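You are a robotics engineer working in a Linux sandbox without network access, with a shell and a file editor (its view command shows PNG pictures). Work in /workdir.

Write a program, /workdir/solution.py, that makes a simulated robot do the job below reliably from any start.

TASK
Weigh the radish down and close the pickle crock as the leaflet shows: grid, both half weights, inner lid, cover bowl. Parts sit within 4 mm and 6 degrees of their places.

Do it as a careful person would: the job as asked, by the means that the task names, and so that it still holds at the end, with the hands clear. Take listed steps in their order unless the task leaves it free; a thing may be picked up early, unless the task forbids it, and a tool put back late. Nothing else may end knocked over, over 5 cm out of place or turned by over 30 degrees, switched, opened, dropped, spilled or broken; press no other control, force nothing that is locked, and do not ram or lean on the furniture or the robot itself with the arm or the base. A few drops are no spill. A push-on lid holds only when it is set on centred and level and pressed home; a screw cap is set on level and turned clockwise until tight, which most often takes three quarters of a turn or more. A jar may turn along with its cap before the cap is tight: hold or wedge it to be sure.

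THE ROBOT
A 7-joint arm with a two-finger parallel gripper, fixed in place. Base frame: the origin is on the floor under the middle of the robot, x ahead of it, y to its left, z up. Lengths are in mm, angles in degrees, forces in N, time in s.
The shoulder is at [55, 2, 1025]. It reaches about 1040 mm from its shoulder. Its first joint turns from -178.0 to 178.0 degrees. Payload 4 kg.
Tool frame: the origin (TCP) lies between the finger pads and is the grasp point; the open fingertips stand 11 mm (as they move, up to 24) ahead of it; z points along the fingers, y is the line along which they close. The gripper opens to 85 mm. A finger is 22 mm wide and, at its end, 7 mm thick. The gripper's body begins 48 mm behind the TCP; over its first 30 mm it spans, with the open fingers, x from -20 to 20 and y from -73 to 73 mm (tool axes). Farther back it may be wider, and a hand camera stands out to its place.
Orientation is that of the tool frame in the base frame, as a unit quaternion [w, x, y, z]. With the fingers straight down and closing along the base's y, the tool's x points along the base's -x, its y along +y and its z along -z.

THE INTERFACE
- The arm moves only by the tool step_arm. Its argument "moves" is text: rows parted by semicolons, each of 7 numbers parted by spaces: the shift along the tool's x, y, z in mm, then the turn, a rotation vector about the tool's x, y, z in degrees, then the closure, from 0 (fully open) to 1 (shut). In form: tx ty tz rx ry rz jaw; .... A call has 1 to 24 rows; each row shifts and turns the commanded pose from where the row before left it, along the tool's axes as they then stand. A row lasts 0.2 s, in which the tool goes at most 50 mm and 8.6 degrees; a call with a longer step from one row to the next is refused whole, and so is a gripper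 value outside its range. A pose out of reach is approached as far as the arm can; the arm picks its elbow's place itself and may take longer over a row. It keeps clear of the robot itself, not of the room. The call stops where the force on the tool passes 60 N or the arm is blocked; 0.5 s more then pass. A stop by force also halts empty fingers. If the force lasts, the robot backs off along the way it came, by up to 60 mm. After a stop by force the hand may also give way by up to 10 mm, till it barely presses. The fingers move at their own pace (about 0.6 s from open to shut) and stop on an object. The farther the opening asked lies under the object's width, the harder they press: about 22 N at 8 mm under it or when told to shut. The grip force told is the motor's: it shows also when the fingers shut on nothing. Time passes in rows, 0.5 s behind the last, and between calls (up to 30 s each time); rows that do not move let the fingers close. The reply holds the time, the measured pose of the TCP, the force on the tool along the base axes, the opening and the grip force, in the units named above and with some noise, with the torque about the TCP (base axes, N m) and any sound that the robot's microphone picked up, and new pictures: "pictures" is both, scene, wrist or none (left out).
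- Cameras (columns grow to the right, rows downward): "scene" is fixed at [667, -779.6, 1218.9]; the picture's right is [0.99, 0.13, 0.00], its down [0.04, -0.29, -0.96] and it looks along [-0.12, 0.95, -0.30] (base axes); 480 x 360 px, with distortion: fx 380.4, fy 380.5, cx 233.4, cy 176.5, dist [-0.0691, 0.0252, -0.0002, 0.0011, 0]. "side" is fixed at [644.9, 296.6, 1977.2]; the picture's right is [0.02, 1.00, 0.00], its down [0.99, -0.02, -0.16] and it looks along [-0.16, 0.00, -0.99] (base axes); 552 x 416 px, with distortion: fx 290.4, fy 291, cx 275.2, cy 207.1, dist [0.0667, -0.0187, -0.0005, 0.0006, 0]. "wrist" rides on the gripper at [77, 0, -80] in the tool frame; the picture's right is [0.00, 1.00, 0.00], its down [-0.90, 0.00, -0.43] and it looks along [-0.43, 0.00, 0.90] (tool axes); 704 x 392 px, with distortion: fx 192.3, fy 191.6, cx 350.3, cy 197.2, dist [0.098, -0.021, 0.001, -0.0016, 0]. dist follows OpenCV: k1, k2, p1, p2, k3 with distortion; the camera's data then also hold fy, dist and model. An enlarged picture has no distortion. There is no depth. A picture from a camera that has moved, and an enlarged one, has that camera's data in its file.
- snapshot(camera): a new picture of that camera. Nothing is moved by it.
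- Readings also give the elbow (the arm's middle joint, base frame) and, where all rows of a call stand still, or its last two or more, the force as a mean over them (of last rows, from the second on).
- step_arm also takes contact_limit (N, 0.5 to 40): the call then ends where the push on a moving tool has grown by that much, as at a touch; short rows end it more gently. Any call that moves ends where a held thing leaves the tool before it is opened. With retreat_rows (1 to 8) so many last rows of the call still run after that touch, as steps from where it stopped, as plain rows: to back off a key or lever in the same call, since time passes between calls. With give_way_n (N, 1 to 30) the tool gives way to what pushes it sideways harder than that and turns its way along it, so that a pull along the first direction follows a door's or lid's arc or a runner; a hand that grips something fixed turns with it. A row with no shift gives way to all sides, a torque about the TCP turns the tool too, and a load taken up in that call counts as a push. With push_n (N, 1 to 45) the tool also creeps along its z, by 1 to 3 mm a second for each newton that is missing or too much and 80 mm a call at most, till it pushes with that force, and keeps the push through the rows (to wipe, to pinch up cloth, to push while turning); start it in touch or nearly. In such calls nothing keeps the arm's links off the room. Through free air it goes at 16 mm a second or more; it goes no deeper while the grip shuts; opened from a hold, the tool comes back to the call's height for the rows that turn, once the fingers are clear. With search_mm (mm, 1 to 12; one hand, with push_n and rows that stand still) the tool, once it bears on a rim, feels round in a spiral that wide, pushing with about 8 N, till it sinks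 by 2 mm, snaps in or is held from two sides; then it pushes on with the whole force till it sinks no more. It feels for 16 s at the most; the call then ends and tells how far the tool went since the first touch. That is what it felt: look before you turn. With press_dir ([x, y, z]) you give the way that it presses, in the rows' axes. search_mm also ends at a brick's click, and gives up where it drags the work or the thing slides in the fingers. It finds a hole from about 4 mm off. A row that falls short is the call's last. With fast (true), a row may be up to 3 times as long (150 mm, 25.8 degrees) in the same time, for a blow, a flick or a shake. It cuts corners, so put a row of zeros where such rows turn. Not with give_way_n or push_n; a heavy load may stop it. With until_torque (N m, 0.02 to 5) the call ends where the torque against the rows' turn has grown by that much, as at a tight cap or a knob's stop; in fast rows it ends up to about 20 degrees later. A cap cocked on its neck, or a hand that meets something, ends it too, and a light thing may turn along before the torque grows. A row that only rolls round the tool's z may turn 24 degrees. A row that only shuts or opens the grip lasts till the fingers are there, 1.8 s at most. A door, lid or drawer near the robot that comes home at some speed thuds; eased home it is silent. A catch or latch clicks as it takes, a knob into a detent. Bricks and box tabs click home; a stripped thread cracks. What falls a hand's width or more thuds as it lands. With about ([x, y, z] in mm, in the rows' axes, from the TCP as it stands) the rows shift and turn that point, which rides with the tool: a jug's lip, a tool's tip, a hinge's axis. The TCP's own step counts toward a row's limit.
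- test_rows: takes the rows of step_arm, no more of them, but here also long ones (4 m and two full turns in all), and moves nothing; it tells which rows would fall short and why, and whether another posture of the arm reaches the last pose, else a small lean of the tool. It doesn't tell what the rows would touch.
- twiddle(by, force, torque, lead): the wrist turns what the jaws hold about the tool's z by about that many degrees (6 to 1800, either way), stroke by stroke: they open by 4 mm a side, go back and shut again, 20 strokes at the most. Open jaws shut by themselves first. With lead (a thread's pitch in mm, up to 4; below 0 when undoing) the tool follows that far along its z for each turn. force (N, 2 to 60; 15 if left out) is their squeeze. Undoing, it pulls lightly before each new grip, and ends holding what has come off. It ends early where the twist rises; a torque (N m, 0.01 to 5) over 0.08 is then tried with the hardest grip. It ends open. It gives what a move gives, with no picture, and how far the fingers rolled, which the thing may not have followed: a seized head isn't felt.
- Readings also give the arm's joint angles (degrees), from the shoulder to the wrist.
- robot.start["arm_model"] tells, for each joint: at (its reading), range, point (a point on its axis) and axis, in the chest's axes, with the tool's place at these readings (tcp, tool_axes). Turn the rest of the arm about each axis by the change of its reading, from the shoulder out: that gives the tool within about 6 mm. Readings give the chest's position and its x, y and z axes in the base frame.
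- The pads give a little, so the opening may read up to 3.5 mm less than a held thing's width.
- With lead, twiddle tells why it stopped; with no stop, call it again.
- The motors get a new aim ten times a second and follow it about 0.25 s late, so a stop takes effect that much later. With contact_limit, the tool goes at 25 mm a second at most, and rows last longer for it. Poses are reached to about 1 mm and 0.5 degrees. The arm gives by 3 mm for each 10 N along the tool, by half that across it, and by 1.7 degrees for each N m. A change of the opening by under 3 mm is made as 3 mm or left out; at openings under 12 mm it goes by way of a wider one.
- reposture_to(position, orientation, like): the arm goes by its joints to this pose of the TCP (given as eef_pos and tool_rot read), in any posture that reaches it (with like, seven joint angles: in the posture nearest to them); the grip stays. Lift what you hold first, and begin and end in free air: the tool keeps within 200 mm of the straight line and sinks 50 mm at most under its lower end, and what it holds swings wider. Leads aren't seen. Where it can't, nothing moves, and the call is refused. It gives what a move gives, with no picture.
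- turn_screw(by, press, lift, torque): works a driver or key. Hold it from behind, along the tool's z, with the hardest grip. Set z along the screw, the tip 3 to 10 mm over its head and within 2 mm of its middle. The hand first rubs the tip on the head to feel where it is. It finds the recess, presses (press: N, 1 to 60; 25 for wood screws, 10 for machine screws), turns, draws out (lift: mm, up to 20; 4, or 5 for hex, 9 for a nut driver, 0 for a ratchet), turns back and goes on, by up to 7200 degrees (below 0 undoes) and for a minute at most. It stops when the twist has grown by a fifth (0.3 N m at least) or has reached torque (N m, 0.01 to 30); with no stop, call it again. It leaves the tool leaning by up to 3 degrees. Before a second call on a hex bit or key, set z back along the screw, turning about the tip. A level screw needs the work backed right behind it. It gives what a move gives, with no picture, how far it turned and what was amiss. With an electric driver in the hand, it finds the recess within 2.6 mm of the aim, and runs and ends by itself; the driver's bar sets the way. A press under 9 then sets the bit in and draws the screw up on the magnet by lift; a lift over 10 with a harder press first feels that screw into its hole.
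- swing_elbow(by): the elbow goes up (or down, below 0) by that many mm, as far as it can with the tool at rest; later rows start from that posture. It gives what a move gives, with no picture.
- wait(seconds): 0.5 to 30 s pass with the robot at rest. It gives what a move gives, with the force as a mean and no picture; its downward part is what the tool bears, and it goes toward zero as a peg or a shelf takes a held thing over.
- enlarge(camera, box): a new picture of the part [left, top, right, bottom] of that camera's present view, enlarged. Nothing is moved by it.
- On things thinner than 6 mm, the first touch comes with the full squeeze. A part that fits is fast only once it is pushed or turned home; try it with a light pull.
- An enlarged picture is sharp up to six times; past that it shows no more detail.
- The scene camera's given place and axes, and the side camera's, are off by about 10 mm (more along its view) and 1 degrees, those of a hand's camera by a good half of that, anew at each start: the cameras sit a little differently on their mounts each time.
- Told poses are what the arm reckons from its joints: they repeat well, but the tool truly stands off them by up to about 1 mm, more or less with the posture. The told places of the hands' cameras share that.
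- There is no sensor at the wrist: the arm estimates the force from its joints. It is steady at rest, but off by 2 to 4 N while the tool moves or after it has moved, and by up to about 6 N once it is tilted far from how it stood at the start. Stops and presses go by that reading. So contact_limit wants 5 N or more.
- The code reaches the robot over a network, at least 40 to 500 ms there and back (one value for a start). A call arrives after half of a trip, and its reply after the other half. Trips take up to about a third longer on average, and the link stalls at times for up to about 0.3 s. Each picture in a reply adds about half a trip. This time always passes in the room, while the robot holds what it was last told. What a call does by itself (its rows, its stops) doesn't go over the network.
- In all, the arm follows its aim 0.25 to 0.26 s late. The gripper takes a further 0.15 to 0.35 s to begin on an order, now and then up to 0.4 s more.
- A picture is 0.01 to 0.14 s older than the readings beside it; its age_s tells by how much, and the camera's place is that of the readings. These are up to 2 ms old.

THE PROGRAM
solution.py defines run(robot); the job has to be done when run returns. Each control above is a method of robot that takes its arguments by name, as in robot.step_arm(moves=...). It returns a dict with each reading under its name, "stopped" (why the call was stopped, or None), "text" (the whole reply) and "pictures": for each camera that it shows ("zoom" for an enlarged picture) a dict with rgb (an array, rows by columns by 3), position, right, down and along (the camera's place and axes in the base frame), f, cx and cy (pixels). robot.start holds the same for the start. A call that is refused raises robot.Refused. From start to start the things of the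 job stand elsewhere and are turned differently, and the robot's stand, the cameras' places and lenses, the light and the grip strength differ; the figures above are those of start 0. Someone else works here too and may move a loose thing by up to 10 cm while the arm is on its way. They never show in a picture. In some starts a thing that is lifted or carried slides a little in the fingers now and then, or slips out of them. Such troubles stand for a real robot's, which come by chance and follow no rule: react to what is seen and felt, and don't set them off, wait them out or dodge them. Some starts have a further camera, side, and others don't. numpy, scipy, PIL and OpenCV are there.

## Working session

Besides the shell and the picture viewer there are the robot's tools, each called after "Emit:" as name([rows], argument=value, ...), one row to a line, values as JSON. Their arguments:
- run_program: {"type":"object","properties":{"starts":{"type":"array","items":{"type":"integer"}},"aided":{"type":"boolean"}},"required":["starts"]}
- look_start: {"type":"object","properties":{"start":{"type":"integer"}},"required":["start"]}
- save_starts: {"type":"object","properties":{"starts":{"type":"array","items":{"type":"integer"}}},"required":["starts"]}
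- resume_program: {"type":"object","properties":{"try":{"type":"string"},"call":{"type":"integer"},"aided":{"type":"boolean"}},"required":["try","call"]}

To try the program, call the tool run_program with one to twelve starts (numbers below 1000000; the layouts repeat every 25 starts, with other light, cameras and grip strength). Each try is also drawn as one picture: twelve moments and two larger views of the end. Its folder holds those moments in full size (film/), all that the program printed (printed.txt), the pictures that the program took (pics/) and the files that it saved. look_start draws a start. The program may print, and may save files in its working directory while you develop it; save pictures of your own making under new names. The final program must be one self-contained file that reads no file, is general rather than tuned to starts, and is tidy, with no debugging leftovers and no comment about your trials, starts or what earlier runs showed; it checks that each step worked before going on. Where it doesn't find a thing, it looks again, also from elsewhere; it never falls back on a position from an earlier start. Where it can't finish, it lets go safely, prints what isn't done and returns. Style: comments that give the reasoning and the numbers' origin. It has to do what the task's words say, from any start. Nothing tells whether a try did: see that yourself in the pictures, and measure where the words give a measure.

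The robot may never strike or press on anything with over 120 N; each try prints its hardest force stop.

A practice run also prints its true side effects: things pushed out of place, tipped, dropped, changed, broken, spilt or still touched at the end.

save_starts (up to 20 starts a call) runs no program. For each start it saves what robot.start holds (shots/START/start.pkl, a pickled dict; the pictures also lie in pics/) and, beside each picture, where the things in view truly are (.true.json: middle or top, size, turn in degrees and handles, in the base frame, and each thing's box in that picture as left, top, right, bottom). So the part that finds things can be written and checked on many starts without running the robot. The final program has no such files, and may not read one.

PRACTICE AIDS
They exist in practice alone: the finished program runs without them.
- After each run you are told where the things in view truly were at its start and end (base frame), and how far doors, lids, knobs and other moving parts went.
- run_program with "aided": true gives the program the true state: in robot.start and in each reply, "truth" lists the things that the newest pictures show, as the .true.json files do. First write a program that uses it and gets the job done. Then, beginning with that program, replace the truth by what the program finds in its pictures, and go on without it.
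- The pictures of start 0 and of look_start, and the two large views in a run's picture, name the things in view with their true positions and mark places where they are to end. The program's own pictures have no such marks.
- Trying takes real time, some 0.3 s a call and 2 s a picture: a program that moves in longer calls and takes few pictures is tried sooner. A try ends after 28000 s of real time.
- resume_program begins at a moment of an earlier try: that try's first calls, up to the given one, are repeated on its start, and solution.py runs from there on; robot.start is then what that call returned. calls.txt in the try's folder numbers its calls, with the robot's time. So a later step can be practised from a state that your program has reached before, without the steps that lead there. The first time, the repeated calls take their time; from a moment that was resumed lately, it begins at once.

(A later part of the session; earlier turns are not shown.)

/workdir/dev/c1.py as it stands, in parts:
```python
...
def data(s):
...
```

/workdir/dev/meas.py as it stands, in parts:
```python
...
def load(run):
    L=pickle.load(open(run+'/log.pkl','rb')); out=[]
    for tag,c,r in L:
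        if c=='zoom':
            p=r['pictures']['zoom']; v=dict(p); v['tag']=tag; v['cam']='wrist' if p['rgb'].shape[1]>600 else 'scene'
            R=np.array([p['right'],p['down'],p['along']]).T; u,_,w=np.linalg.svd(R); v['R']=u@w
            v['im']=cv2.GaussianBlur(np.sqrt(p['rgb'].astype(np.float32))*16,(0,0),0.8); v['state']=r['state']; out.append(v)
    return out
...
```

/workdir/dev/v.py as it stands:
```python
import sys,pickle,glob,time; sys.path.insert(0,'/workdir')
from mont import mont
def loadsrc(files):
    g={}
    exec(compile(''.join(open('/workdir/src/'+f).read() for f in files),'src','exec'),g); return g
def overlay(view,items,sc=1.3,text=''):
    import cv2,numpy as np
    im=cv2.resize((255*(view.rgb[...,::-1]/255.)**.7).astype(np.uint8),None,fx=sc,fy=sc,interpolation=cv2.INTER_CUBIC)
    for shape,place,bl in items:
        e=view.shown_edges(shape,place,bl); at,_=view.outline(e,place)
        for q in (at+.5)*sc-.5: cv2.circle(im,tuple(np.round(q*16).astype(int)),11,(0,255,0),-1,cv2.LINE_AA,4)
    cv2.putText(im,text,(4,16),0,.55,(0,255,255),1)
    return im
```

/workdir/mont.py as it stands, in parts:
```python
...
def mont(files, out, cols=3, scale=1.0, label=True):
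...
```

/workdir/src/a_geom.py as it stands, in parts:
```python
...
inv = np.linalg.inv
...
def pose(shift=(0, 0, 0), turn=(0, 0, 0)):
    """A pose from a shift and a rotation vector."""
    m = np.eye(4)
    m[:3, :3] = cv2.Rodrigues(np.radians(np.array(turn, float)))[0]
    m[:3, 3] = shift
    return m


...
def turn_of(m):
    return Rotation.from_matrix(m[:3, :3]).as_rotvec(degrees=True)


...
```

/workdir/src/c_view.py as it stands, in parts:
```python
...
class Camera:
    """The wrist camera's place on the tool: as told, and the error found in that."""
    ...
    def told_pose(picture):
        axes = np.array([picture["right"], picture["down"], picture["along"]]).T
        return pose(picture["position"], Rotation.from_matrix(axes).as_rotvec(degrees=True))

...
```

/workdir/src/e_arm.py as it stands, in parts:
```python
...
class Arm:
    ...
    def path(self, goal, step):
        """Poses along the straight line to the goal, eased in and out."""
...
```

View /workdir/start0/pics/000_scene.png

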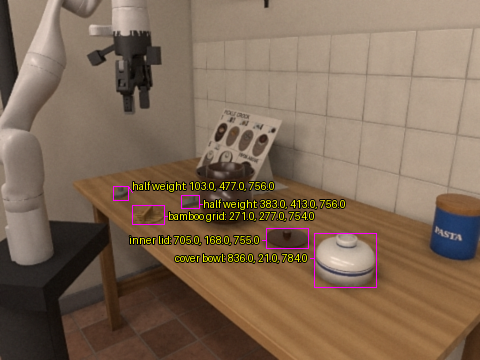

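View /workdir/start0/pics/000_wrist.png

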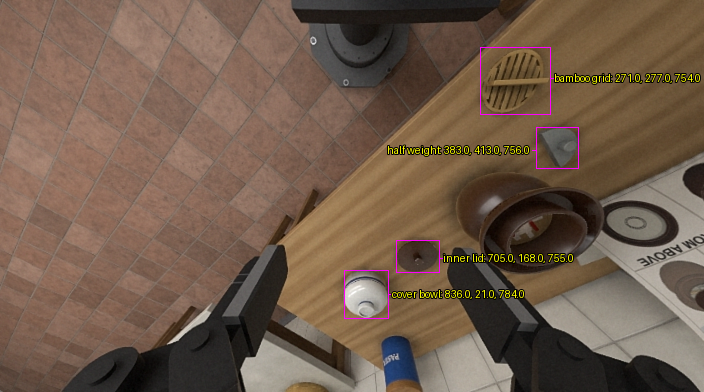

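```bash
cd /workdir; ls runs/008_start12 runs/008_start12/pics | head -80; cat runs/008_start12/printed.txt | head -40; cat shots/0/pics/*wrist*.true.json | head -60; ls shots/0 shots/0/pics
```

```text
runs/008_start12:
calls.txt
film
film.png
log.pkl
pics
printed.txt
solution.py

runs/008_start12/pics:
000_scene.json
000_scene.png
000_side.json
000_side.png
000_wrist.json
000_wrist.png
005_wrist.json
005_wrist.png
010_wrist.json
010_wrist.png
014_wrist.json
014_wrist.png
019_wrist.json
019_wrist.png
020_zoom.json
020_zoom.png
021_zoom.json
021_zoom.png
026_wrist.json
026_wrist.png
027_zoom.json
027_zoom.png
032_wrist.json
032_wrist.png
033_zoom.json
033_zoom.png
039_wrist.json
039_wrist.png
040_zoom.json
040_zoom.png
045_wrist.json
045_wrist.png
046_zoom.json
046_zoom.png
051_wrist.json
051_wrist.png
052_zoom.json
052_zoom.png
053_zoom.json
053_zoom.png
061_wrist.json
061_wrist.png
062_zoom.json
062_zoom.png
070_wrist.json
070_wrist.png
071_zoom.json
071_zoom.png
081_wrist.json
081_wrist.png
082_zoom.json
082_zoom.png
091_wrist.json
091_wrist.png
092_zoom.json
092_zoom.png
101_wrist.json
101_wrist.png
102_zoom.json
102_zoom.png
110_wrist.json
110_wrist.png
111_zoom.json
111_zoom.png
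118_wrist.json
118_wrist.png
119_zoom.json
119_zoom.png
126_wrist.json
126_wrist.png
go [ 270. -341. 1130.] None err [-0.6 -0.2  0.5] [ 0.2 -0.   0.1] [ 1.  -0.9 -0.4] [0.1 0.8 0.7] [-0.1  0.2 -0.1] roll 0 [-46.6, -8.4, 10.1, 105.4, 2.8, 54.7, -2.5]
go [ 449.  -93. 1130.] None err [ 1.1 -0.4 -1. ] [-0.  -0.3  0.2] [ 0.2  0.6 -0.1] [0.1 0.2 0.3] [-0.2 -0.1  0. ] roll 0 [-28.4, -7.6, -12.5, 104.4, -3.1, 55.1, 3.3]
go [ 401.  210. 1130.] None err [-1.1 -0.8 -1.3] [ 0.3 -0.2 -0.4] [ 0.1  0.1 -0.2] [-0.1  0.3  1. ] [-0.1  0.5  0.1] roll 0 [-9.7, -9.0, -33.5, 104.5, -9.9, 55.0, 10.4]
go [ 454.  -93. 1008.] None err [-1.1  0.2 -1.3] [-0.1 -0.1  0.4] [0.1 0.2 0.3] [ 0.1  0.2 -0. ] [-0.1  0.  -0.2] roll 0 [-22.4, 15.9, -11.6, 95.3, 3.5, 69.2, -3.2]
go [ 401. -150. 1013.] None err [-0.  -0.   0.4] [-0.   0.3  0.1] [ 0.4 -0.4 -0.6] [-0.1 -0.   0.3] [-0.3 -0.  -0.1] roll 115 [-59.5, 18.1, -27.2, 97.2, -11.2, 73.4, 113.4]
go [ 560.  -76. 1052.] None err [0.8 1.  1.1] [ 0.1 -0.   0.1] [-0.6 -0.8 -0.6] [ 0.4 -0.1  0.4] [-0.1 -0.4 -0.2] roll 74 [-8.4, 32.4, -21.2, 67.0, 29.8, 91.2, 64.5]
go [ 542. -157. 1052.] None err [ 0.1 -0.7 -0.2] [-0.2  0.  -0.1] [0.4 0.8 0.8] [ 0.  -0.7 -1. ] [-0.2  0.   0.2] roll -74 [-25.1, 30.9, 8.5, 67.0, -23.1, 89.5, -69.4]
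go [ 433.  -20. 1013.] None err [-0.3  0.3  0.7] [ 0.3  0.2 -0.4] [-0.2  0.1 -0.2] [-0.   0.1 -0. ] [ 0.3  0.2 -0.1] roll -115 [18.8, 16.0, 9.1, 97.7, 16.7, 75.0, -118.7]
go [ 386.  -77. 1114.] None err [0.  0.4 0.2] [ 0.2 -0.1  0. ] [-0.3  0.7  0.6] [ 0.7 -0.7  0.1] [-0.1 -0.6 -0.1] roll 0 [12.9, -16.1, 17.9, 111.7, 9.7, 59.6, -11.1]
go [ 237.  216. 1040.] None err [-0.2 -0.2  0.5] [ 0.   0.1 -0. ] [-0.3 -0.2 -0.1] [-0.4 -0.2 -0.2] [-0.  0.  0.] roll 45 [45.7, 10.6, -28.6, 102.9, 21.1, 87.7, 36.2]
go [314.  19. 999.] None err [ 0.1  0.7 -0. ] [0.2 0.  0. ] [-0.1 -1.4 -0.5] [0.2 0.8 0.7] [0.2 0.  0. ] roll -77 [2.6, -3.2, 10.2, 120.0, -10.2, 65.5, -72.6]
go [ 289.  333. 1042.] None err [-0.7 -0.6  0.3] [-0.1  0.2  0.2] [ 0.4  0.5 -0.7] [-0.9 -0.6  0.3] [-0.2  0.1 -0.2] roll 60 [49.9, 24.5, -32.6, 85.7, 32.0, 90.7, 45.9]
go [ 419.  166. 1001.] None err [-0.3  0.6 -0.2] [-0.4  0.  -0.1] [ 0.3 -0.1  0.1] [ 0.1 -0.   0.3] [-0.1 -0.2 -0.1] roll -85 [21.9, 14.8, 6.6, 98.8, -12.8, 68.1, -78.3]
go [ 440. -230. 1041.] None err [-0.3 -0.1 -0.9] [ 0.2 -0.  -0. ] [ 0.5  0.4 -0.4] [0.2 0.3 0.1] [-0.1 -0.1 -0.2] roll 64 [-15.5, 25.9, 0.8, 79.4, 22.2, 86.6, 60.4]
go [ 287. -375. 1000.] None err [0.1 1.1 0.2] [ 0.1 -0.1  0.1] [-0.5 -0.5  0. ] [-0.1  0.5  0.2] [-0.  -0.2 -0.4] roll -86 [-37.5, 22.9, 41.1, 92.4, -25.8, 74.2, -67.3]
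go [ 475. -263.  974.] None err [ 0.1 -0.2  0.5] [-0.  -0.1 -0.3] [ 0.4  0.  -0.5] [-0.1  0.1  0.6] [ 0.4 -0.1 -0.1] roll 0 [-22.1, 14.0, 13.2, 110.9, -8.6, 30.8, 8.3]
go [ 613. -162. 1070.] None err [-0.1 -0.9 -0.8] [-0.1 -0.3  0.4] [ 0.1  0.2 -0.1] [0.8 0.6 1. ] [ 0.3 -0.1  0.3] roll 71 [-4.2, 44.3, -0.7, 41.5, 24.8, 101.9, 74.5]
go [ 518. -351. 1029.] None err [-1.5  0.6 -0.1] [ 0.4  0.3 -0.3] [ 0.2  0.3 -0.5] [0.3 0.2 0.9] [-0.2 -0.1 -0.1] roll -90 [-29.5, 40.0, 30.7, 56.1, -29.1, 90.5, -77.7]
{"time_s": 0.0, "things": [{"name": "bamboo grid", "centre": [271.0, 277.0, 754.0], "size": [101.0, 101.0, 28.0], "yaw": 91.0, "tilt": 0, "foot_top_z": [740.0, 768.0], "box": [480, 47, 550, 114]}, {"name": "half weight", "centre": [383.0, 413.0, 756.0], "size": [100.0, 45.0, 32.0], "yaw": 43.0, "tilt": 0, "foot_top_z": [740.0, 772.0], "box": [536, 127, 578, 168]}, {"name": "half weight", "centre": [103.0, 477.0, 756.0], "size": [100.0, 45.0, 32.0], "yaw": -79.0, "tilt": 0, "foot_top_z": [740.0, 772.0]}, {"name": "inner lid", "centre": [705.0, 168.0, 755.0], "size": [116.0, 116.0, 30.0], "yaw": -124.0, "tilt": 0, "foot_top_z": [740.0, 770.0], "box": [396, 240, 439, 272]}, {"name": "cover bowl", "centre": [836.0, 21.0, 784.0], "size": [134.0, 134.0, 88.0], "yaw": 167.0, "tilt": 0, "foot_top_z": [740.0, 828.0], "box": [344, 270, 388, 318]}]}shots/0:
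pics
start.pkl

shots/0/pics:
000_scene.json
000_scene.png
000_scene.true.json
000_side.json
000_side.png
000_side.true.json
000_wrist.json
000_wrist.png
000_wrist.true.json
```

```bash
cd /workdir; cat > dev/c2.py <<'E'
from c1 import *
for s in (12,3,8,20):
    log,truth,mount=pickle.load(open(f'runs/008_start{s}/log.pkl','rb'))
    st=pickle.load(open(f'shots/{s}/start.pkl','rb'))
    def T(r):
        w,x,y,z=r['tool_rot']; return pose(r['eef_pos'],Rotation.from_quat([x,y,z,w]).as_rotvec(degrees=True))
    m=inv(T(st))@Camera.told_pose(st['pictures']['wrist']); print(s,'start',m[:3,3].round(1),turn_of(m).round(2), {k:v for k,v in st['pictures']['wrist'].items() if k!='rgb'})
    for tag,k,p,r in log[:14]:
        m=inv(T(r))@Camera.told_pose(p); print('  ',tag,k,m[:3,3].round(1),turn_of(m).round(2),p.get('age_s'))
E
cd dev; PYTHONPATH=. python3 -c "
import os; os.chdir('/workdir'); import sys; sys.path.insert(0,'dev'); exec(open('dev/c2.py').read())"; cat ../runs/008_start12/calls.txt | head -30; cat ../runs/008_start12/pics/005_wrist.json
```

```text
1 4.8 s step_arm
2 5.5 s step_arm
3 6.3 s step_arm
4 6.4 s snapshot
5 9.3 s step_arm
6 10.2 s step_arm
7 10.9 s step_arm
8 11.0 s snapshot
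9 13.8 s step_arm
10 14.6 s step_arm
11 15.3 s step_arm
12 15.4 s snapshot
13 18.4 s step_arm
14 19.1 s step_arm
15 19.9 s step_arm
16 19.9 s snapshot
17 20.0 s enlarge
18 20.1 s enlarge
19 23.9 s step_arm
20 24.8 s step_arm
21 25.6 s step_arm
22 25.6 s snapshot
23 25.7 s enlarge
24 27.9 s step_arm
25 28.6 s step_arm
26 29.4 s step_arm
27 29.5 s snapshot
28 29.6 s enlarge
29 35.0 s step_arm
30 36.5 s step_arm
{"position": [285.6, -366.6, 1235.8], "right": [-0.8511, -0.525, 0.0021], "down": [-0.5245, 0.8502, -0.0459], "along": [0.0223, -0.0402, -0.999], "f": 192.3, "cx": 350.3, "cy": 197.2, "fy": 191.6, "dist": [0.098, -0.021, 0.001, -0.0016, 0], "model": "radial", "age_s": 0.051}Traceback (most recent call last):
  File "<string>", line 2, in <module>
    import os; os.chdir('/workdir'); import sys; sys.path.insert(0,'dev'); exec(open('dev/c2.py').read())
                                                                           ~~~~^^^^^^^^^^^^^^^^^^^^^^^^^^
  File "<string>", line 1, in <module>
  File "/workdir/dev/c1.py", line 1, in <module>
    from v import *
  File "/workdir/dev/v.py", line 2, in <module>
    from mont import mont
  File "/workdir/mont.py", line 1, in <module>
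    import sys, cv2, numpy as np
ModuleNotFoundError: No module named 'cv2'
```

```bash
cd /workdir; echo $PYTHONPATH; python3 dev/c2.py
```

```text
12 start [ 76.4   0.3 -79.4] [-20.08 -19.97  88.25] {'position': array([ 284.1, -285.1, 1176.4]), 'right': array([-4.e-04,  1.e+00,  8.e-04]), 'down': array([9.023e-01, 1.000e-04, 4.312e-01]), 'along': array([ 4.312e-01,  8.000e-04, -9.023e-01]), 'f': 192.3, 'cx': 350.3, 'cy': 197.2, 'fy': 191.6, 'dist': array([ 0.098 , -0.021 ,  0.001 , -0.0016,  0.    ]), 'model': 'radial', 'age_s': 0.028}
   survey wide [ 76.8  -0.4 -79.5] [-20.   -20.08  88.31] 0.051
   survey wide [ 77.2  -0.3 -79.7] [-19.81 -20.02  88.26] 0.018
   survey wide [ 77.1   0.1 -79.6] [-19.95 -19.97  88.31] 0.028
   crock wide [ 77.5  -0.1 -79.6] [-19.99 -20.06  88.27] 0.022
   crock zoom [ 77.5  -0.1 -79.6] [-19.99 -20.06  88.27] 0.022
   crock zoom [ 77.5  -0.1 -79.6] [-19.99 -20.06  88.27] 0.022
   crock wide [ 77.3   0.  -79.2] [-19.98 -19.92  88.36] 0.032
   crock zoom [ 77.3   0.  -79.2] [-19.99 -19.93  88.37] 0.032
   crock wide [ 77.4   0.8 -79.4] [-19.92 -19.89  88.39] 0.023
   crock zoom [ 77.3   0.8 -79.5] [-19.9  -19.88  88.41] 0.033
   crock wide [ 76.9  -0.3 -79.3] [-20.   -20.07  88.36] 0.048
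   crock zoom [ 76.9  -0.2 -79.3] [-20.01 -20.08  88.36] 0.048
   crock wide [ 76.8  -0.6 -79.8] [-20.14 -20.06  88.33] 0.036
   crock zoom [ 76.9  -1.  -79.5] [-20.21 -20.01  88.4 ] 0.036
3 start [ 74.5  -0.6 -74.4] [-20.09 -20.06  88.33] {'position': array([ 373. ,  104.7, 1190.8]), 'right': array([-2.6e-03,  1.0e+00,  2.0e-04]), 'down': array([0.9018, 0.0022, 0.4322]), 'along': array([ 0.4322,  0.0013, -0.9018]), 'f': 192.3, 'cx': 350.3, 'cy': 197.2, 'fy': 191.6, 'dist': array([ 0.098 , -0.021 ,  0.001 , -0.0016,  0.    ]), 'model': 'radial', 'age_s': 0.114}
   survey wide [ 74.4   0.3 -74.7] [-19.86 -19.82  88.36] 0.096
   survey wide [ 74.2   0.4 -74.8] [-20.04 -19.85  88.27] 0.098
   survey wide [ 73.7  -0.5 -74.6] [-20.12 -19.92  88.29] 0.101
   crock wide [ 73.9   0.5 -74.7] [-19.94 -19.85  88.35] 0.113
   crock zoom [ 73.9   0.7 -74.8] [-19.94 -19.84  88.35] 0.11
   crock zoom [ 73.9   0.5 -74.9] [-19.93 -19.84  88.35] 0.097
   crock wide [ 74.2  -0.4 -74.6] [-20.06 -20.    88.33] 0.107
   crock zoom [ 74.3  -0.4 -74.5] [-20.06 -19.99  88.31] 0.094
   crock wide [ 74.4   0.7 -74.5] [-19.82 -20.05  88.35] 0.087
   crock zoom [ 74.4   0.6 -74.5] [-19.82 -20.05  88.35] 0.098
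   crock wide [ 74.1   0.4 -74.7] [-19.96 -19.89  88.37] 0.115
   crock zoom [ 74.2   0.5 -74.7] [-19.96 -19.9   88.37] 0.092
   crock zoom [ 74.2   0.5 -74.7] [-19.96 -19.9   88.38] 0.102
   bamboo grid wide [ 73.5   0.3 -74.8] [-19.99 -19.95  88.34] 0.097
8 start [ 76.8  -0.6 -79.7] [-19.91 -20.    88.38] {'position': array([ 191.9, -322. , 1187.7]), 'right': array([ 2.e-04,  1.e+00, -1.e-03]), 'down': array([9.030e-01, 3.000e-04, 4.297e-01]), 'along': array([ 0.4297, -0.001 , -0.903 ]), 'f': 192.3, 'cx': 350.3, 'cy': 197.2, 'fy': 191.6, 'dist': array([ 0.098 , -0.021 ,  0.001 , -0.0016,  0.    ]), 'model': 'radial', 'age_s': 0.033}
   survey wide [ 77.4  -0.3 -79.3] [-19.98 -19.85  88.33] 0.045
   survey wide [ 77.7   0.6 -79.5] [-20.11 -19.97  88.39] 0.038
   survey wide [ 77.3   1.3 -79.7] [-20.06 -19.92  88.46] 0.037
   crock wide [ 77.3   0.2 -79.5] [-20.11 -19.83  88.46] 0.032
   crock zoom [ 77.3   0.3 -79.6] [-20.1  -19.84  88.47] 0.026
   crock zoom [ 77.3   0.3 -79.6] [-20.1  -19.84  88.47] 0.042
   crock wide [ 76.6   0.2 -79.7] [-20.17 -20.08  88.42] 0.032
   crock zoom [ 76.6   0.2 -79.7] [-20.18 -20.08  88.42] 0.029
   crock wide [ 76.6   0.7 -79.9] [-20.05 -20.03  88.47] 0.047
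   crock zoom [ 76.6   0.6 -80. ] [-20.06 -20.02  88.47] 0.044
   crock wide [ 77.4  -0.5 -79.6] [-19.9  -19.95  88.32] 0.055
   crock zoom [ 77.4  -0.5 -79.6] [-19.9  -19.95  88.32] 0.051
   crock wide [ 77.1  -0.8 -79.6] [-19.98 -19.82  88.41] 0.043
   crock zoom [ 77.   -0.9 -79.6] [-19.98 -19.82  88.41] 0.037
20 start [ 77.8   0.3 -79.5] [-19.78 -20.02  88.3 ] {'position': array([ 210.8,  356.3, 1174.8]), 'right': array([-0.001,  1.   , -0.001]), 'down': array([0.9035, 0.0013, 0.4286]), 'along': array([ 4.286e-01, -5.000e-04, -9.035e-01]), 'f': 192.3, 'cx': 350.3, 'cy': 197.2, 'fy': 191.6, 'dist': array([ 0.098 , -0.021 ,  0.001 , -0.0016,  0.    ]), 'model': 'radial', 'age_s': 0.035}
   survey wide [ 76.   -0.  -79.7] [-20.09 -20.04  88.24] 0.045
   survey wide [ 76.3  -0.6 -80. ] [-19.99 -20.03  88.4 ] 0.021
   survey wide [ 77.1  -0.7 -79.4] [-20.04 -20.15  88.39] 0.043
   crock wide [ 76.4  -0.6 -79.4] [-20.18 -20.13  88.38] 0.045
   crock zoom [ 76.4  -0.6 -79.6] [-20.16 -20.12  88.38] 0.046
   crock zoom [ 76.4  -0.6 -79.6] [-20.16 -20.11  88.38] 0.047
   crock wide [ 77.2  -0.4 -79.5] [-19.96 -20.19  88.33] 0.048
   crock zoom [ 77.3  -0.3 -79.5] [-19.97 -20.18  88.33] 0.031
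   crock wide [ 77.4  -0.6 -80. ] [-20.02 -20.05  88.27] 0.044
   crock zoom [ 77.3  -0.7 -80.2] [-20.02 -20.03  88.28] 0.035
   crock wide [ 76.7   0.9 -79.2] [-20.   -19.87  88.51] 0.046
   crock zoom [ 76.7   0.9 -79.2] [-20.   -19.87  88.51] 0.041
   crock wide [ 76.6   0.4 -79.7] [-20.09 -19.77  88.41] 0.047
   crock zoom [ 76.7   0.3 -79.7] [-20.1  -19.76  88.42] 0.017
```

```bash
cd /workdir; cat > dev/c2.py <<'E'
from c1 import *
log=pickle.load(open(f'runs/007_start12/log.pkl','rb'))
def T(r):
    w,x,y,z=r['tool_rot']; return pose(r['eef_pos'],Rotation.from_quat([x,y,z,w]).as_rotvec(degrees=True))
for tag,k,r in log[:60]:
    rr=r if 'eef_pos' in r else r.get('state')
    p=list(r['pictures'].values())[0]
    if rr is None: print(tag,k,r.keys()); continue
    m=inv(T(rr))@Camera.told_pose(p); print('  ',tag,k,'eef_pos' in r,m[:3,3].round(1),turn_of(m).round(2),p.get('age_s'),rr['eef_pos'],p['position'])
print(log[0][2].keys(), log[0][2]['text'])
E
python3 dev/c2.py; cat dev/xlib.py
```

```text
grid pre wrist dict_keys(['stopped', 'text', 'taken', 'truth', 'pictures'])
   grid pre zoom False [ 77.4   0.3 -79.5] [-20.08 -19.95  88.28] 0.044 [308.3, 68.7, 771.9] [300.5 145.5 851.6]
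grid lifted wrist dict_keys(['stopped', 'text', 'taken', 'truth', 'pictures'])
   grid held zoom False [ 77.    0.3 -79.5] [-20.06 -19.96  88.3 ] 0.045 [307.7, 69.2, 832.1] [300.  145.6 911.8]
grid above wrist dict_keys(['stopped', 'text', 'taken', 'truth', 'pictures'])
   grid above zoom False [ 77.    0.7 -79.8] [-19.94 -19.92  88.37] 0.048 [480.5, -101.3, 952.1] [ 481.2  -24.2 1031.8]
grid down wrist dict_keys(['stopped', 'text', 'taken', 'truth', 'pictures'])
   grid down zoom False [ 77.    0.7 -79.5] [-19.95 -20.03  88.31] 0.035 [480.5, -101.4, 897.4] [481.1 -24.4 976.9]
grid after wrist dict_keys(['stopped', 'text', 'taken', 'truth', 'pictures'])
   grid after zoom False [ 76.9   0.4 -79.4] [-19.94 -19.91  88.36] 0.025 [480.2, -99.1, 1010.5] [ 480.6  -22.1 1089.8]
w1 pre wrist dict_keys(['stopped', 'text', 'taken', 'truth', 'pictures'])
   w1 pre zoom False [ 77.5  -0.1 -79.3] [-20.02 -20.13  88.31] 0.05 [400.3, 211.7, 780.3] [469.  176.  859.7]
w1 lifted wrist dict_keys(['stopped', 'text', 'taken', 'truth', 'pictures'])
   w1 held zoom False [ 77.8  -0.5 -79.7] [-20.02 -20.13  88.31] 0.024 [400.3, 211.7, 836.7] [469.4 176.2 916.5]
w1 above wrist dict_keys(['stopped', 'text', 'taken', 'truth', 'pictures'])
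   w1 above zoom False [ 77.5  -0.1 -79.8] [-19.92 -20.06  88.32] 0.041 [455.2, -99.8, 960.5] [ 532.9  -99.7 1040.1]
w1 down wrist dict_keys(['stopped', 'text', 'taken', 'truth', 'pictures'])
   w1 down zoom False [ 77.6  -0.1 -80. ] [-19.82 -19.97  88.33] 0.024 [454.7, -100.0, 886.9] [532.6 -99.9 966.6]
w1 after wrist dict_keys(['stopped', 'text', 'taken', 'truth', 'pictures'])
   w1 after zoom False [ 77.5   0.1 -79.2] [-20.01 -20.04  88.3 ] 0.048 [479.7, -100.7, 1010.2] [ 556.9 -101.4 1089.7]
w2 pre wrist dict_keys(['stopped', 'text', 'taken', 'truth', 'pictures'])
   w2 pre zoom False [ 77.3   0.6 -79.8] [-19.91 -19.98  88.19] 0.02 [326.5, 376.6, 781.2] [365.6 443.1 861.2]
w2 lifted wrist dict_keys(['stopped', 'text', 'taken', 'truth', 'pictures'])
   w2 held zoom False [ 77.4   0.5 -79.4] [-19.87 -19.97  88.23] 0.027 [326.5, 376.5, 841.6] [365.6 443.1 921.2]
w2 above wrist dict_keys(['stopped', 'text', 'taken', 'truth', 'pictures'])
   w2 above zoom False [ 77.5  -0.2 -79.2] [-19.97 -20.04  88.24] 0.046 [504.8, -100.5, 961.1] [ 582.  -100.6 1040.6]
w2 down wrist dict_keys(['stopped', 'text', 'taken', 'truth', 'pictures'])
   w2 down zoom False [ 77.7   0.1 -79.7] [-19.97 -20.03  88.24] 0.041 [505.2, -99.5, 926.9] [ 582.6  -99.9 1006.9]
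w2 after wrist dict_keys(['stopped', 'text', 'taken', 'truth', 'pictures'])
   w2 after zoom False [ 77.6  -0.3 -79.5] [-19.97 -20.02  88.25] 0.031 [479.8, -100.3, 1010.5] [ 557.1 -100.3 1090.3]
lid pre wrist dict_keys(['stopped', 'text', 'taken', 'truth', 'pictures'])
   lid pre zoom False [ 77.1  -0.4 -79.7] [-20.   -20.06  88.33] 0.03 [330.6, -351.4, 778.9] [ 380.9 -410.1  858.4]
lid lifted wrist dict_keys(['stopped', 'text', 'taken', 'truth', 'pictures'])
   lid held zoom False [ 76.7  -0.2 -79.8] [-19.85 -20.01  88.33] 0.027 [331.7, -351.7, 839.6] [ 381.7 -410.3  919. ]
lid above wrist dict_keys(['stopped', 'text', 'taken', 'truth', 'pictures'])
   lid above zoom False [ 77.2  -0.1 -79.3] [-19.95 -20.07  88.27] 0.027 [480.1, -100.5, 959.9] [ 557.1 -101.2 1039.4]
lid down wrist dict_keys(['stopped', 'text', 'taken', 'truth', 'pictures'])
   lid down zoom False [ 77.4  -0.3 -79.7] [-19.93 -19.95  88.24] 0.028 [480.1, -99.5, 940.3] [ 557.8  -98.9 1019.7]
lid after wrist dict_keys(['stopped', 'text', 'taken', 'truth', 'pictures'])
   lid after zoom False [ 77.2  -0.3 -79.4] [-19.92 -19.94  88.27] 0.035 [479.8, -100.1, 1010.4] [ 557.3  -99.5 1089.5]
bowl pre wrist dict_keys(['stopped', 'text', 'taken', 'truth', 'pictures'])
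   bowl pre zoom False [ 76.7  -0.6 -79.8] [-19.9  -19.91  88.31] 0.034 [552.0, -313.7, 834.2] [ 618.4 -351.8  914.2]
bowl lifted wrist dict_keys(['stopped', 'text', 'taken', 'truth', 'pictures'])
   bowl held zoom False [ 77.3  -0.2 -79.8] [-20.06 -20.17  88.26] 0.025 [551.7, -313.6, 893.9] [ 618.1 -352.1  974.2]
bowl above wrist dict_keys(['stopped', 'text', 'taken', 'truth', 'pictures'])
   bowl above zoom False [ 77.3  -0.2 -79.8] [-19.97 -20.09  88.24] 0.018 [479.8, -100.4, 1014.2] [ 556.6 -100.  1094.5]
bowl down wrist dict_keys(['stopped', 'text', 'taken', 'truth', 'pictures'])
   bowl down zoom False [ 77.4   0.1 -79.6] [-19.98 -20.02  88.38] 0.019 [480.4, -100.3, 977.1] [ 557.3 -100.2 1057.2]
bowl after wrist dict_keys(['stopped', 'text', 'taken', 'truth', 'pictures'])
   bowl after zoom False [ 77.1  -0.4 -79.7] [-19.98 -19.96  88.25] 0.029 [479.6, -100.0, 1009.4] [ 556.9 -100.1 1088.9]
 scene dict_keys(['stopped', 'text', 'taken', 'truth', 'pictures'])
   end zoom False [-853.7  927.9 -212.5] [69.56 23.56 32.01] 0.08 [479.4, -99.8, 1040.0] [ -376.2 -1026.8  1248.8]
dict_keys(['stopped', 'text', 'taken', 'truth', 'pictures']) taken
import numpy as np, cv2, json, pickle
from scipy.spatial.transform import Rotation as Rot
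def qR(q): return Rot.from_quat([q[1],q[2],q[3],q[0]]).as_matrix()
def down(yaw,pitch=0):
    c,s=np.cos(np.radians(yaw)),np.sin(np.radians(yaw))
    R=np.array([[c,s,0],[s,-c,0],[0,0,-1.]])
    return R@Rot.from_euler('y',pitch,degrees=True).as_matrix()
def proj(p,X):
    X=np.atleast_2d(X)-p['position']
    z=X@p['along']; x=X@p['right']/z; y=X@p['down']/z
    if 'dist' in p:
        k1,k2,p1,p2,k3=p['dist']; r2=x*x+y*y; g=1+k1*r2+k2*r2*r2
        x,y=x*g+2*p1*x*y+p2*(r2+2*x*x),y*g+p1*(r2+2*y*y)+2*p2*x*y
    return np.c_[p['f']*x+p['cx'],p.get('fy',p['f'])*y+p['cy']]
class X:
    def __init__(s,robot):
        s.r=robot; s.last=robot.start; s.jaw=0; s.log=[]
        s.p=np.array(s.last['eef_pos']); s.R=qR(s.last['tool_rot'])
        s.yaw=s.az(s.p)+s.last['joint angles'][6]
        y=np.degrees(np.arctan2(s.R[1,0],s.R[0,0])); s.yaw+= (y-s.yaw+180)%360-180; s.pitch=0
    def az(s,p): return np.degrees(np.arctan2(p[1],p[0]-60))
    def go(s,p,yaw=None,pitch=0,jaw=None,step=40,**kw):
        p=np.array(p,float)
        if yaw is None: yaw=s.yaw
        if jaw is not None: s.jaw=jaw
        n=int(max(1,np.ceil(np.linalg.norm(p-s.p)/step),np.ceil(np.hypot(yaw-s.yaw,pitch-s.pitch)/8)))
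        rows=[];p0=s.p.copy()
        for i in range(1,n+1):
            q=p0+(p-p0)*i/n; R=down(s.yaw+(yaw-s.yaw)*i/n,s.pitch+(pitch-s.pitch)*i/n)
            rows.append(list(s.R.T@(q-s.p))+list(Rot.from_matrix(s.R.T@R).as_rotvec(degrees=True))+[s.jaw]); s.p=q;s.R=R
        s.yaw=yaw;s.pitch=pitch
        rows.append([0]*6+[s.jaw])
        for i in range(0,len(rows),24):
            s.last=s.r.step_arm(moves=';'.join(' '.join('%.3f'%v for v in r) for r in rows[i:i+24]),**kw)
            if s.last['stopped']: print('STOP',s.last['text']); break
        l=s.last
        if np.linalg.norm(np.array(l['eef_pos'])-s.p)>3 or Rot.from_matrix(s.R.T@qR(l['tool_rot'])).magnitude()>0.02:
            print('SHORT',l['stopped'],l['text'][:300]); s.p=np.array(l['eef_pos']); s.R=qR(l['tool_rot'])
            y=np.degrees(np.arctan2(-s.R[0,1],s.R[1,1]))+180; s.yaw+=(y-s.yaw+180)%360-180
        print('t',l['t'],'cmd',p.round(1),round(yaw,1),'got',l['eef_pos'],'rot err',Rot.from_matrix(s.R.T@qR(l['tool_rot'])).as_rotvec(degrees=True).round(2),'F',l['ft_force'],'w',l['grip_width'],l['grip_force'],'J',l['joint angles'])
        return l
    def snap(s,cam='wrist',tag=''):
        r=s.r.snapshot(camera=cam); p=r['pictures'][cam]; s.log.append((tag,cam,r)); return p
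    def zoom(s,c,rad,cam='wrist',tag='',p=None):
        if p is None: p=s.snap(cam,tag)
        c=np.array(c,float); a=np.linspace(0,6.28,24)
        d=c-p['position']; d/=np.linalg.norm(d); u=np.cross(d,p['down']); u/=np.linalg.norm(u); v=np.cross(d,u)
        uv=proj(p,c+rad*(np.outer(np.cos(a),u)+np.outer(np.sin(a),v)))
        H,W=p['rgb'].shape[:2]
        box=[int(max(0,uv[:,0].min())),int(max(0,uv[:,1].min())),int(min(W,uv[:,0].max())),int(min(H,uv[:,1].max()))]
        try: r=s.r.enlarge(camera=cam,box=box)
        except s.r.Refused as e: print('refused',e,box); return None
        z=r['pictures']['zoom']; print(tag,box,r['text'],z['rgb'].shape,z['f'],z['cx'],z['cy']); r['box']=box; r['state']={k:v for k,v in s.last.items() if k!='pictures'}; s.log.append((tag,'zoom',r)); return z
    def save(s): pickle.dump(s.log,open('log.pkl','wb'))
```

```bash
cd /workdir; cat > dev/c3.py <<'E'
from c1 import *
ims=[]
for s in (12,3,8,20):
    cam,V,Z,truth=data(s); F=Z[1]
    W=[v for v in V if v.kind=='wide'][3]
    ims.append(overlay(W,[],1.0)); ims.append(overlay(F,[],1.0))
mont(ims,'tmp/m.png',2)
for s in range(25):
    st=pickle.load(open(f'shots/{s}/start.pkl','rb')); w,x,y,z=st['tool_rot']; p=st['pictures']['wrist']
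    m=inv(pose(st['eef_pos'],Rotation.from_quat([x,y,z,w]).as_rotvec(degrees=True)))@Camera.told_pose(p)
    print(s,m[:3,3].round(0),p['rgb'].shape,p['f'],list(st['pictures']), np.round(st['eef_pos']))
print([ (k,v) for k,v in truth.items()][-4:])
E
python3 dev/c3.py
```

```text
0 [ 77.   0. -80.] (392, 704, 3) 192.3 ['scene', 'wrist', 'side'] [ 376.  -17. 1127.]
1 [ 77.   1. -79.] (392, 704, 3) 192.3 ['scene', 'wrist', 'side'] [ 362.  281. 1066.]
2 [ 77.  -0. -80.] (392, 704, 3) 192.3 ['scene', 'wrist', 'side'] [  99.  363. 1101.]
3 [ 75.  -1. -74.] (392, 704, 3) 192.3 ['scene', 'wrist', 'side'] [ 448.  105. 1116.]
4 [ 77.   1. -80.] (392, 704, 3) 192.3 ['scene', 'wrist', 'side'] [ 410. -207. 1082.]
5 [ 76.   0. -79.] (392, 704, 3) 192.3 ['scene', 'wrist', 'side'] [ 447. -109. 1039.]
6 [ 76.  -1. -79.] (392, 704, 3) 192.3 ['scene', 'wrist', 'side'] [ 442.  -94. 1121.]
7 [ 76.  -1. -80.] (392, 704, 3) 192.3 ['scene', 'wrist', 'side'] [ 434. -153. 1117.]
8 [ 77.  -1. -80.] (392, 704, 3) 192.3 ['scene', 'wrist', 'side'] [ 269. -321. 1108.]
9 [ 77.   1. -79.] (392, 704, 3) 192.3 ['scene', 'wrist', 'side'] [ 464.  283. 1067.]
10 [ 77.   1. -79.] (392, 704, 3) 192.3 ['scene', 'wrist', 'side'] [ 264.  268. 1146.]
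11 [ 77.  -0. -80.] (392, 704, 3) 192.3 ['scene', 'wrist', 'side'] [ 541.  163. 1068.]
12 [ 76.   0. -79.] (392, 704, 3) 192.3 ['scene', 'wrist', 'side'] [ 360. -286. 1097.]
13 [ 77.  -0. -79.] (392, 704, 3) 192.3 ['scene', 'wrist', 'side'] [ 188.  419. 1041.]
14 [ 76.   0. -80.] (392, 704, 3) 192.3 ['scene', 'wrist', 'side'] [ 271. -261. 1136.]
15 [ 78.  -0. -79.] (392, 704, 3) 192.3 ['scene', 'wrist', 'side'] [ 377.   16. 1137.]
16 [ 77.   0. -80.] (392, 704, 3) 192.3 ['scene', 'wrist', 'side'] [  93.  365. 1136.]
17 [ 77.  -0. -80.] (392, 704, 3) 192.3 ['scene', 'wrist', 'side'] [ 333.  318. 1075.]
18 [ 76.  -0. -80.] (392, 704, 3) 192.3 ['scene', 'wrist', 'side'] [ 360.  287. 1079.]
19 [ 76.   0. -80.] (392, 704, 3) 192.3 ['scene', 'wrist', 'side'] [  63.  371. 1138.]
20 [ 78.   0. -79.] (392, 704, 3) 192.3 ['scene', 'wrist', 'side'] [ 289.  356. 1095.]
21 [ 76.   0. -79.] (392, 704, 3) 192.3 ['scene', 'wrist', 'side'] [ 412. -301. 1086.]
22 [ 78.   0. -80.] (392, 704, 3) 192.3 ['scene', 'wrist', 'side'] [ 349.  140. 1131.]
23 [ 77.   0. -80.] (392, 704, 3) 192.3 ['scene', 'wrist', 'side'] [ 425. -174. 1132.]
24 [ 77.  -0. -79.] (392, 704, 3) 192.3 ['scene', 'wrist', 'side'] [ 141.  348. 1144.]
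[('cover bowl', {'name': 'cover bowl', 'centre': [797.0, -88.0, 784.0], 'size': [134.0, 134.0, 88.0], 'yaw': -113.0, 'tilt': 0, 'foot_top_z': [740.0, 828.0]}), ('pickle crock', {'name': 'pickle crock', 'centre': [516.0, 304.0, 824.0], 'size': [184.0, 184.0, 168.0], 'yaw': -45.0, 'tilt': 0, 'foot_top_z': [740.0, 908.0]}), ('leaflet', {'name': 'leaflet', 'centre': [414.0, 671.0, 873.0], 'size': [420.0, 193.0, 265.0], 'yaw': -36.0, 'tilt': 0, 'foot_top_z': [740.0, 1005.0]}), ('crock', {'name': 'pickle crock', 'centre': [516.0, 304.0, 824.0], 'size': [184.0, 184.0, 168.0], 'yaw': -45.0, 'tilt': 0, 'foot_top_z': [740.0, 908.0]})]
```

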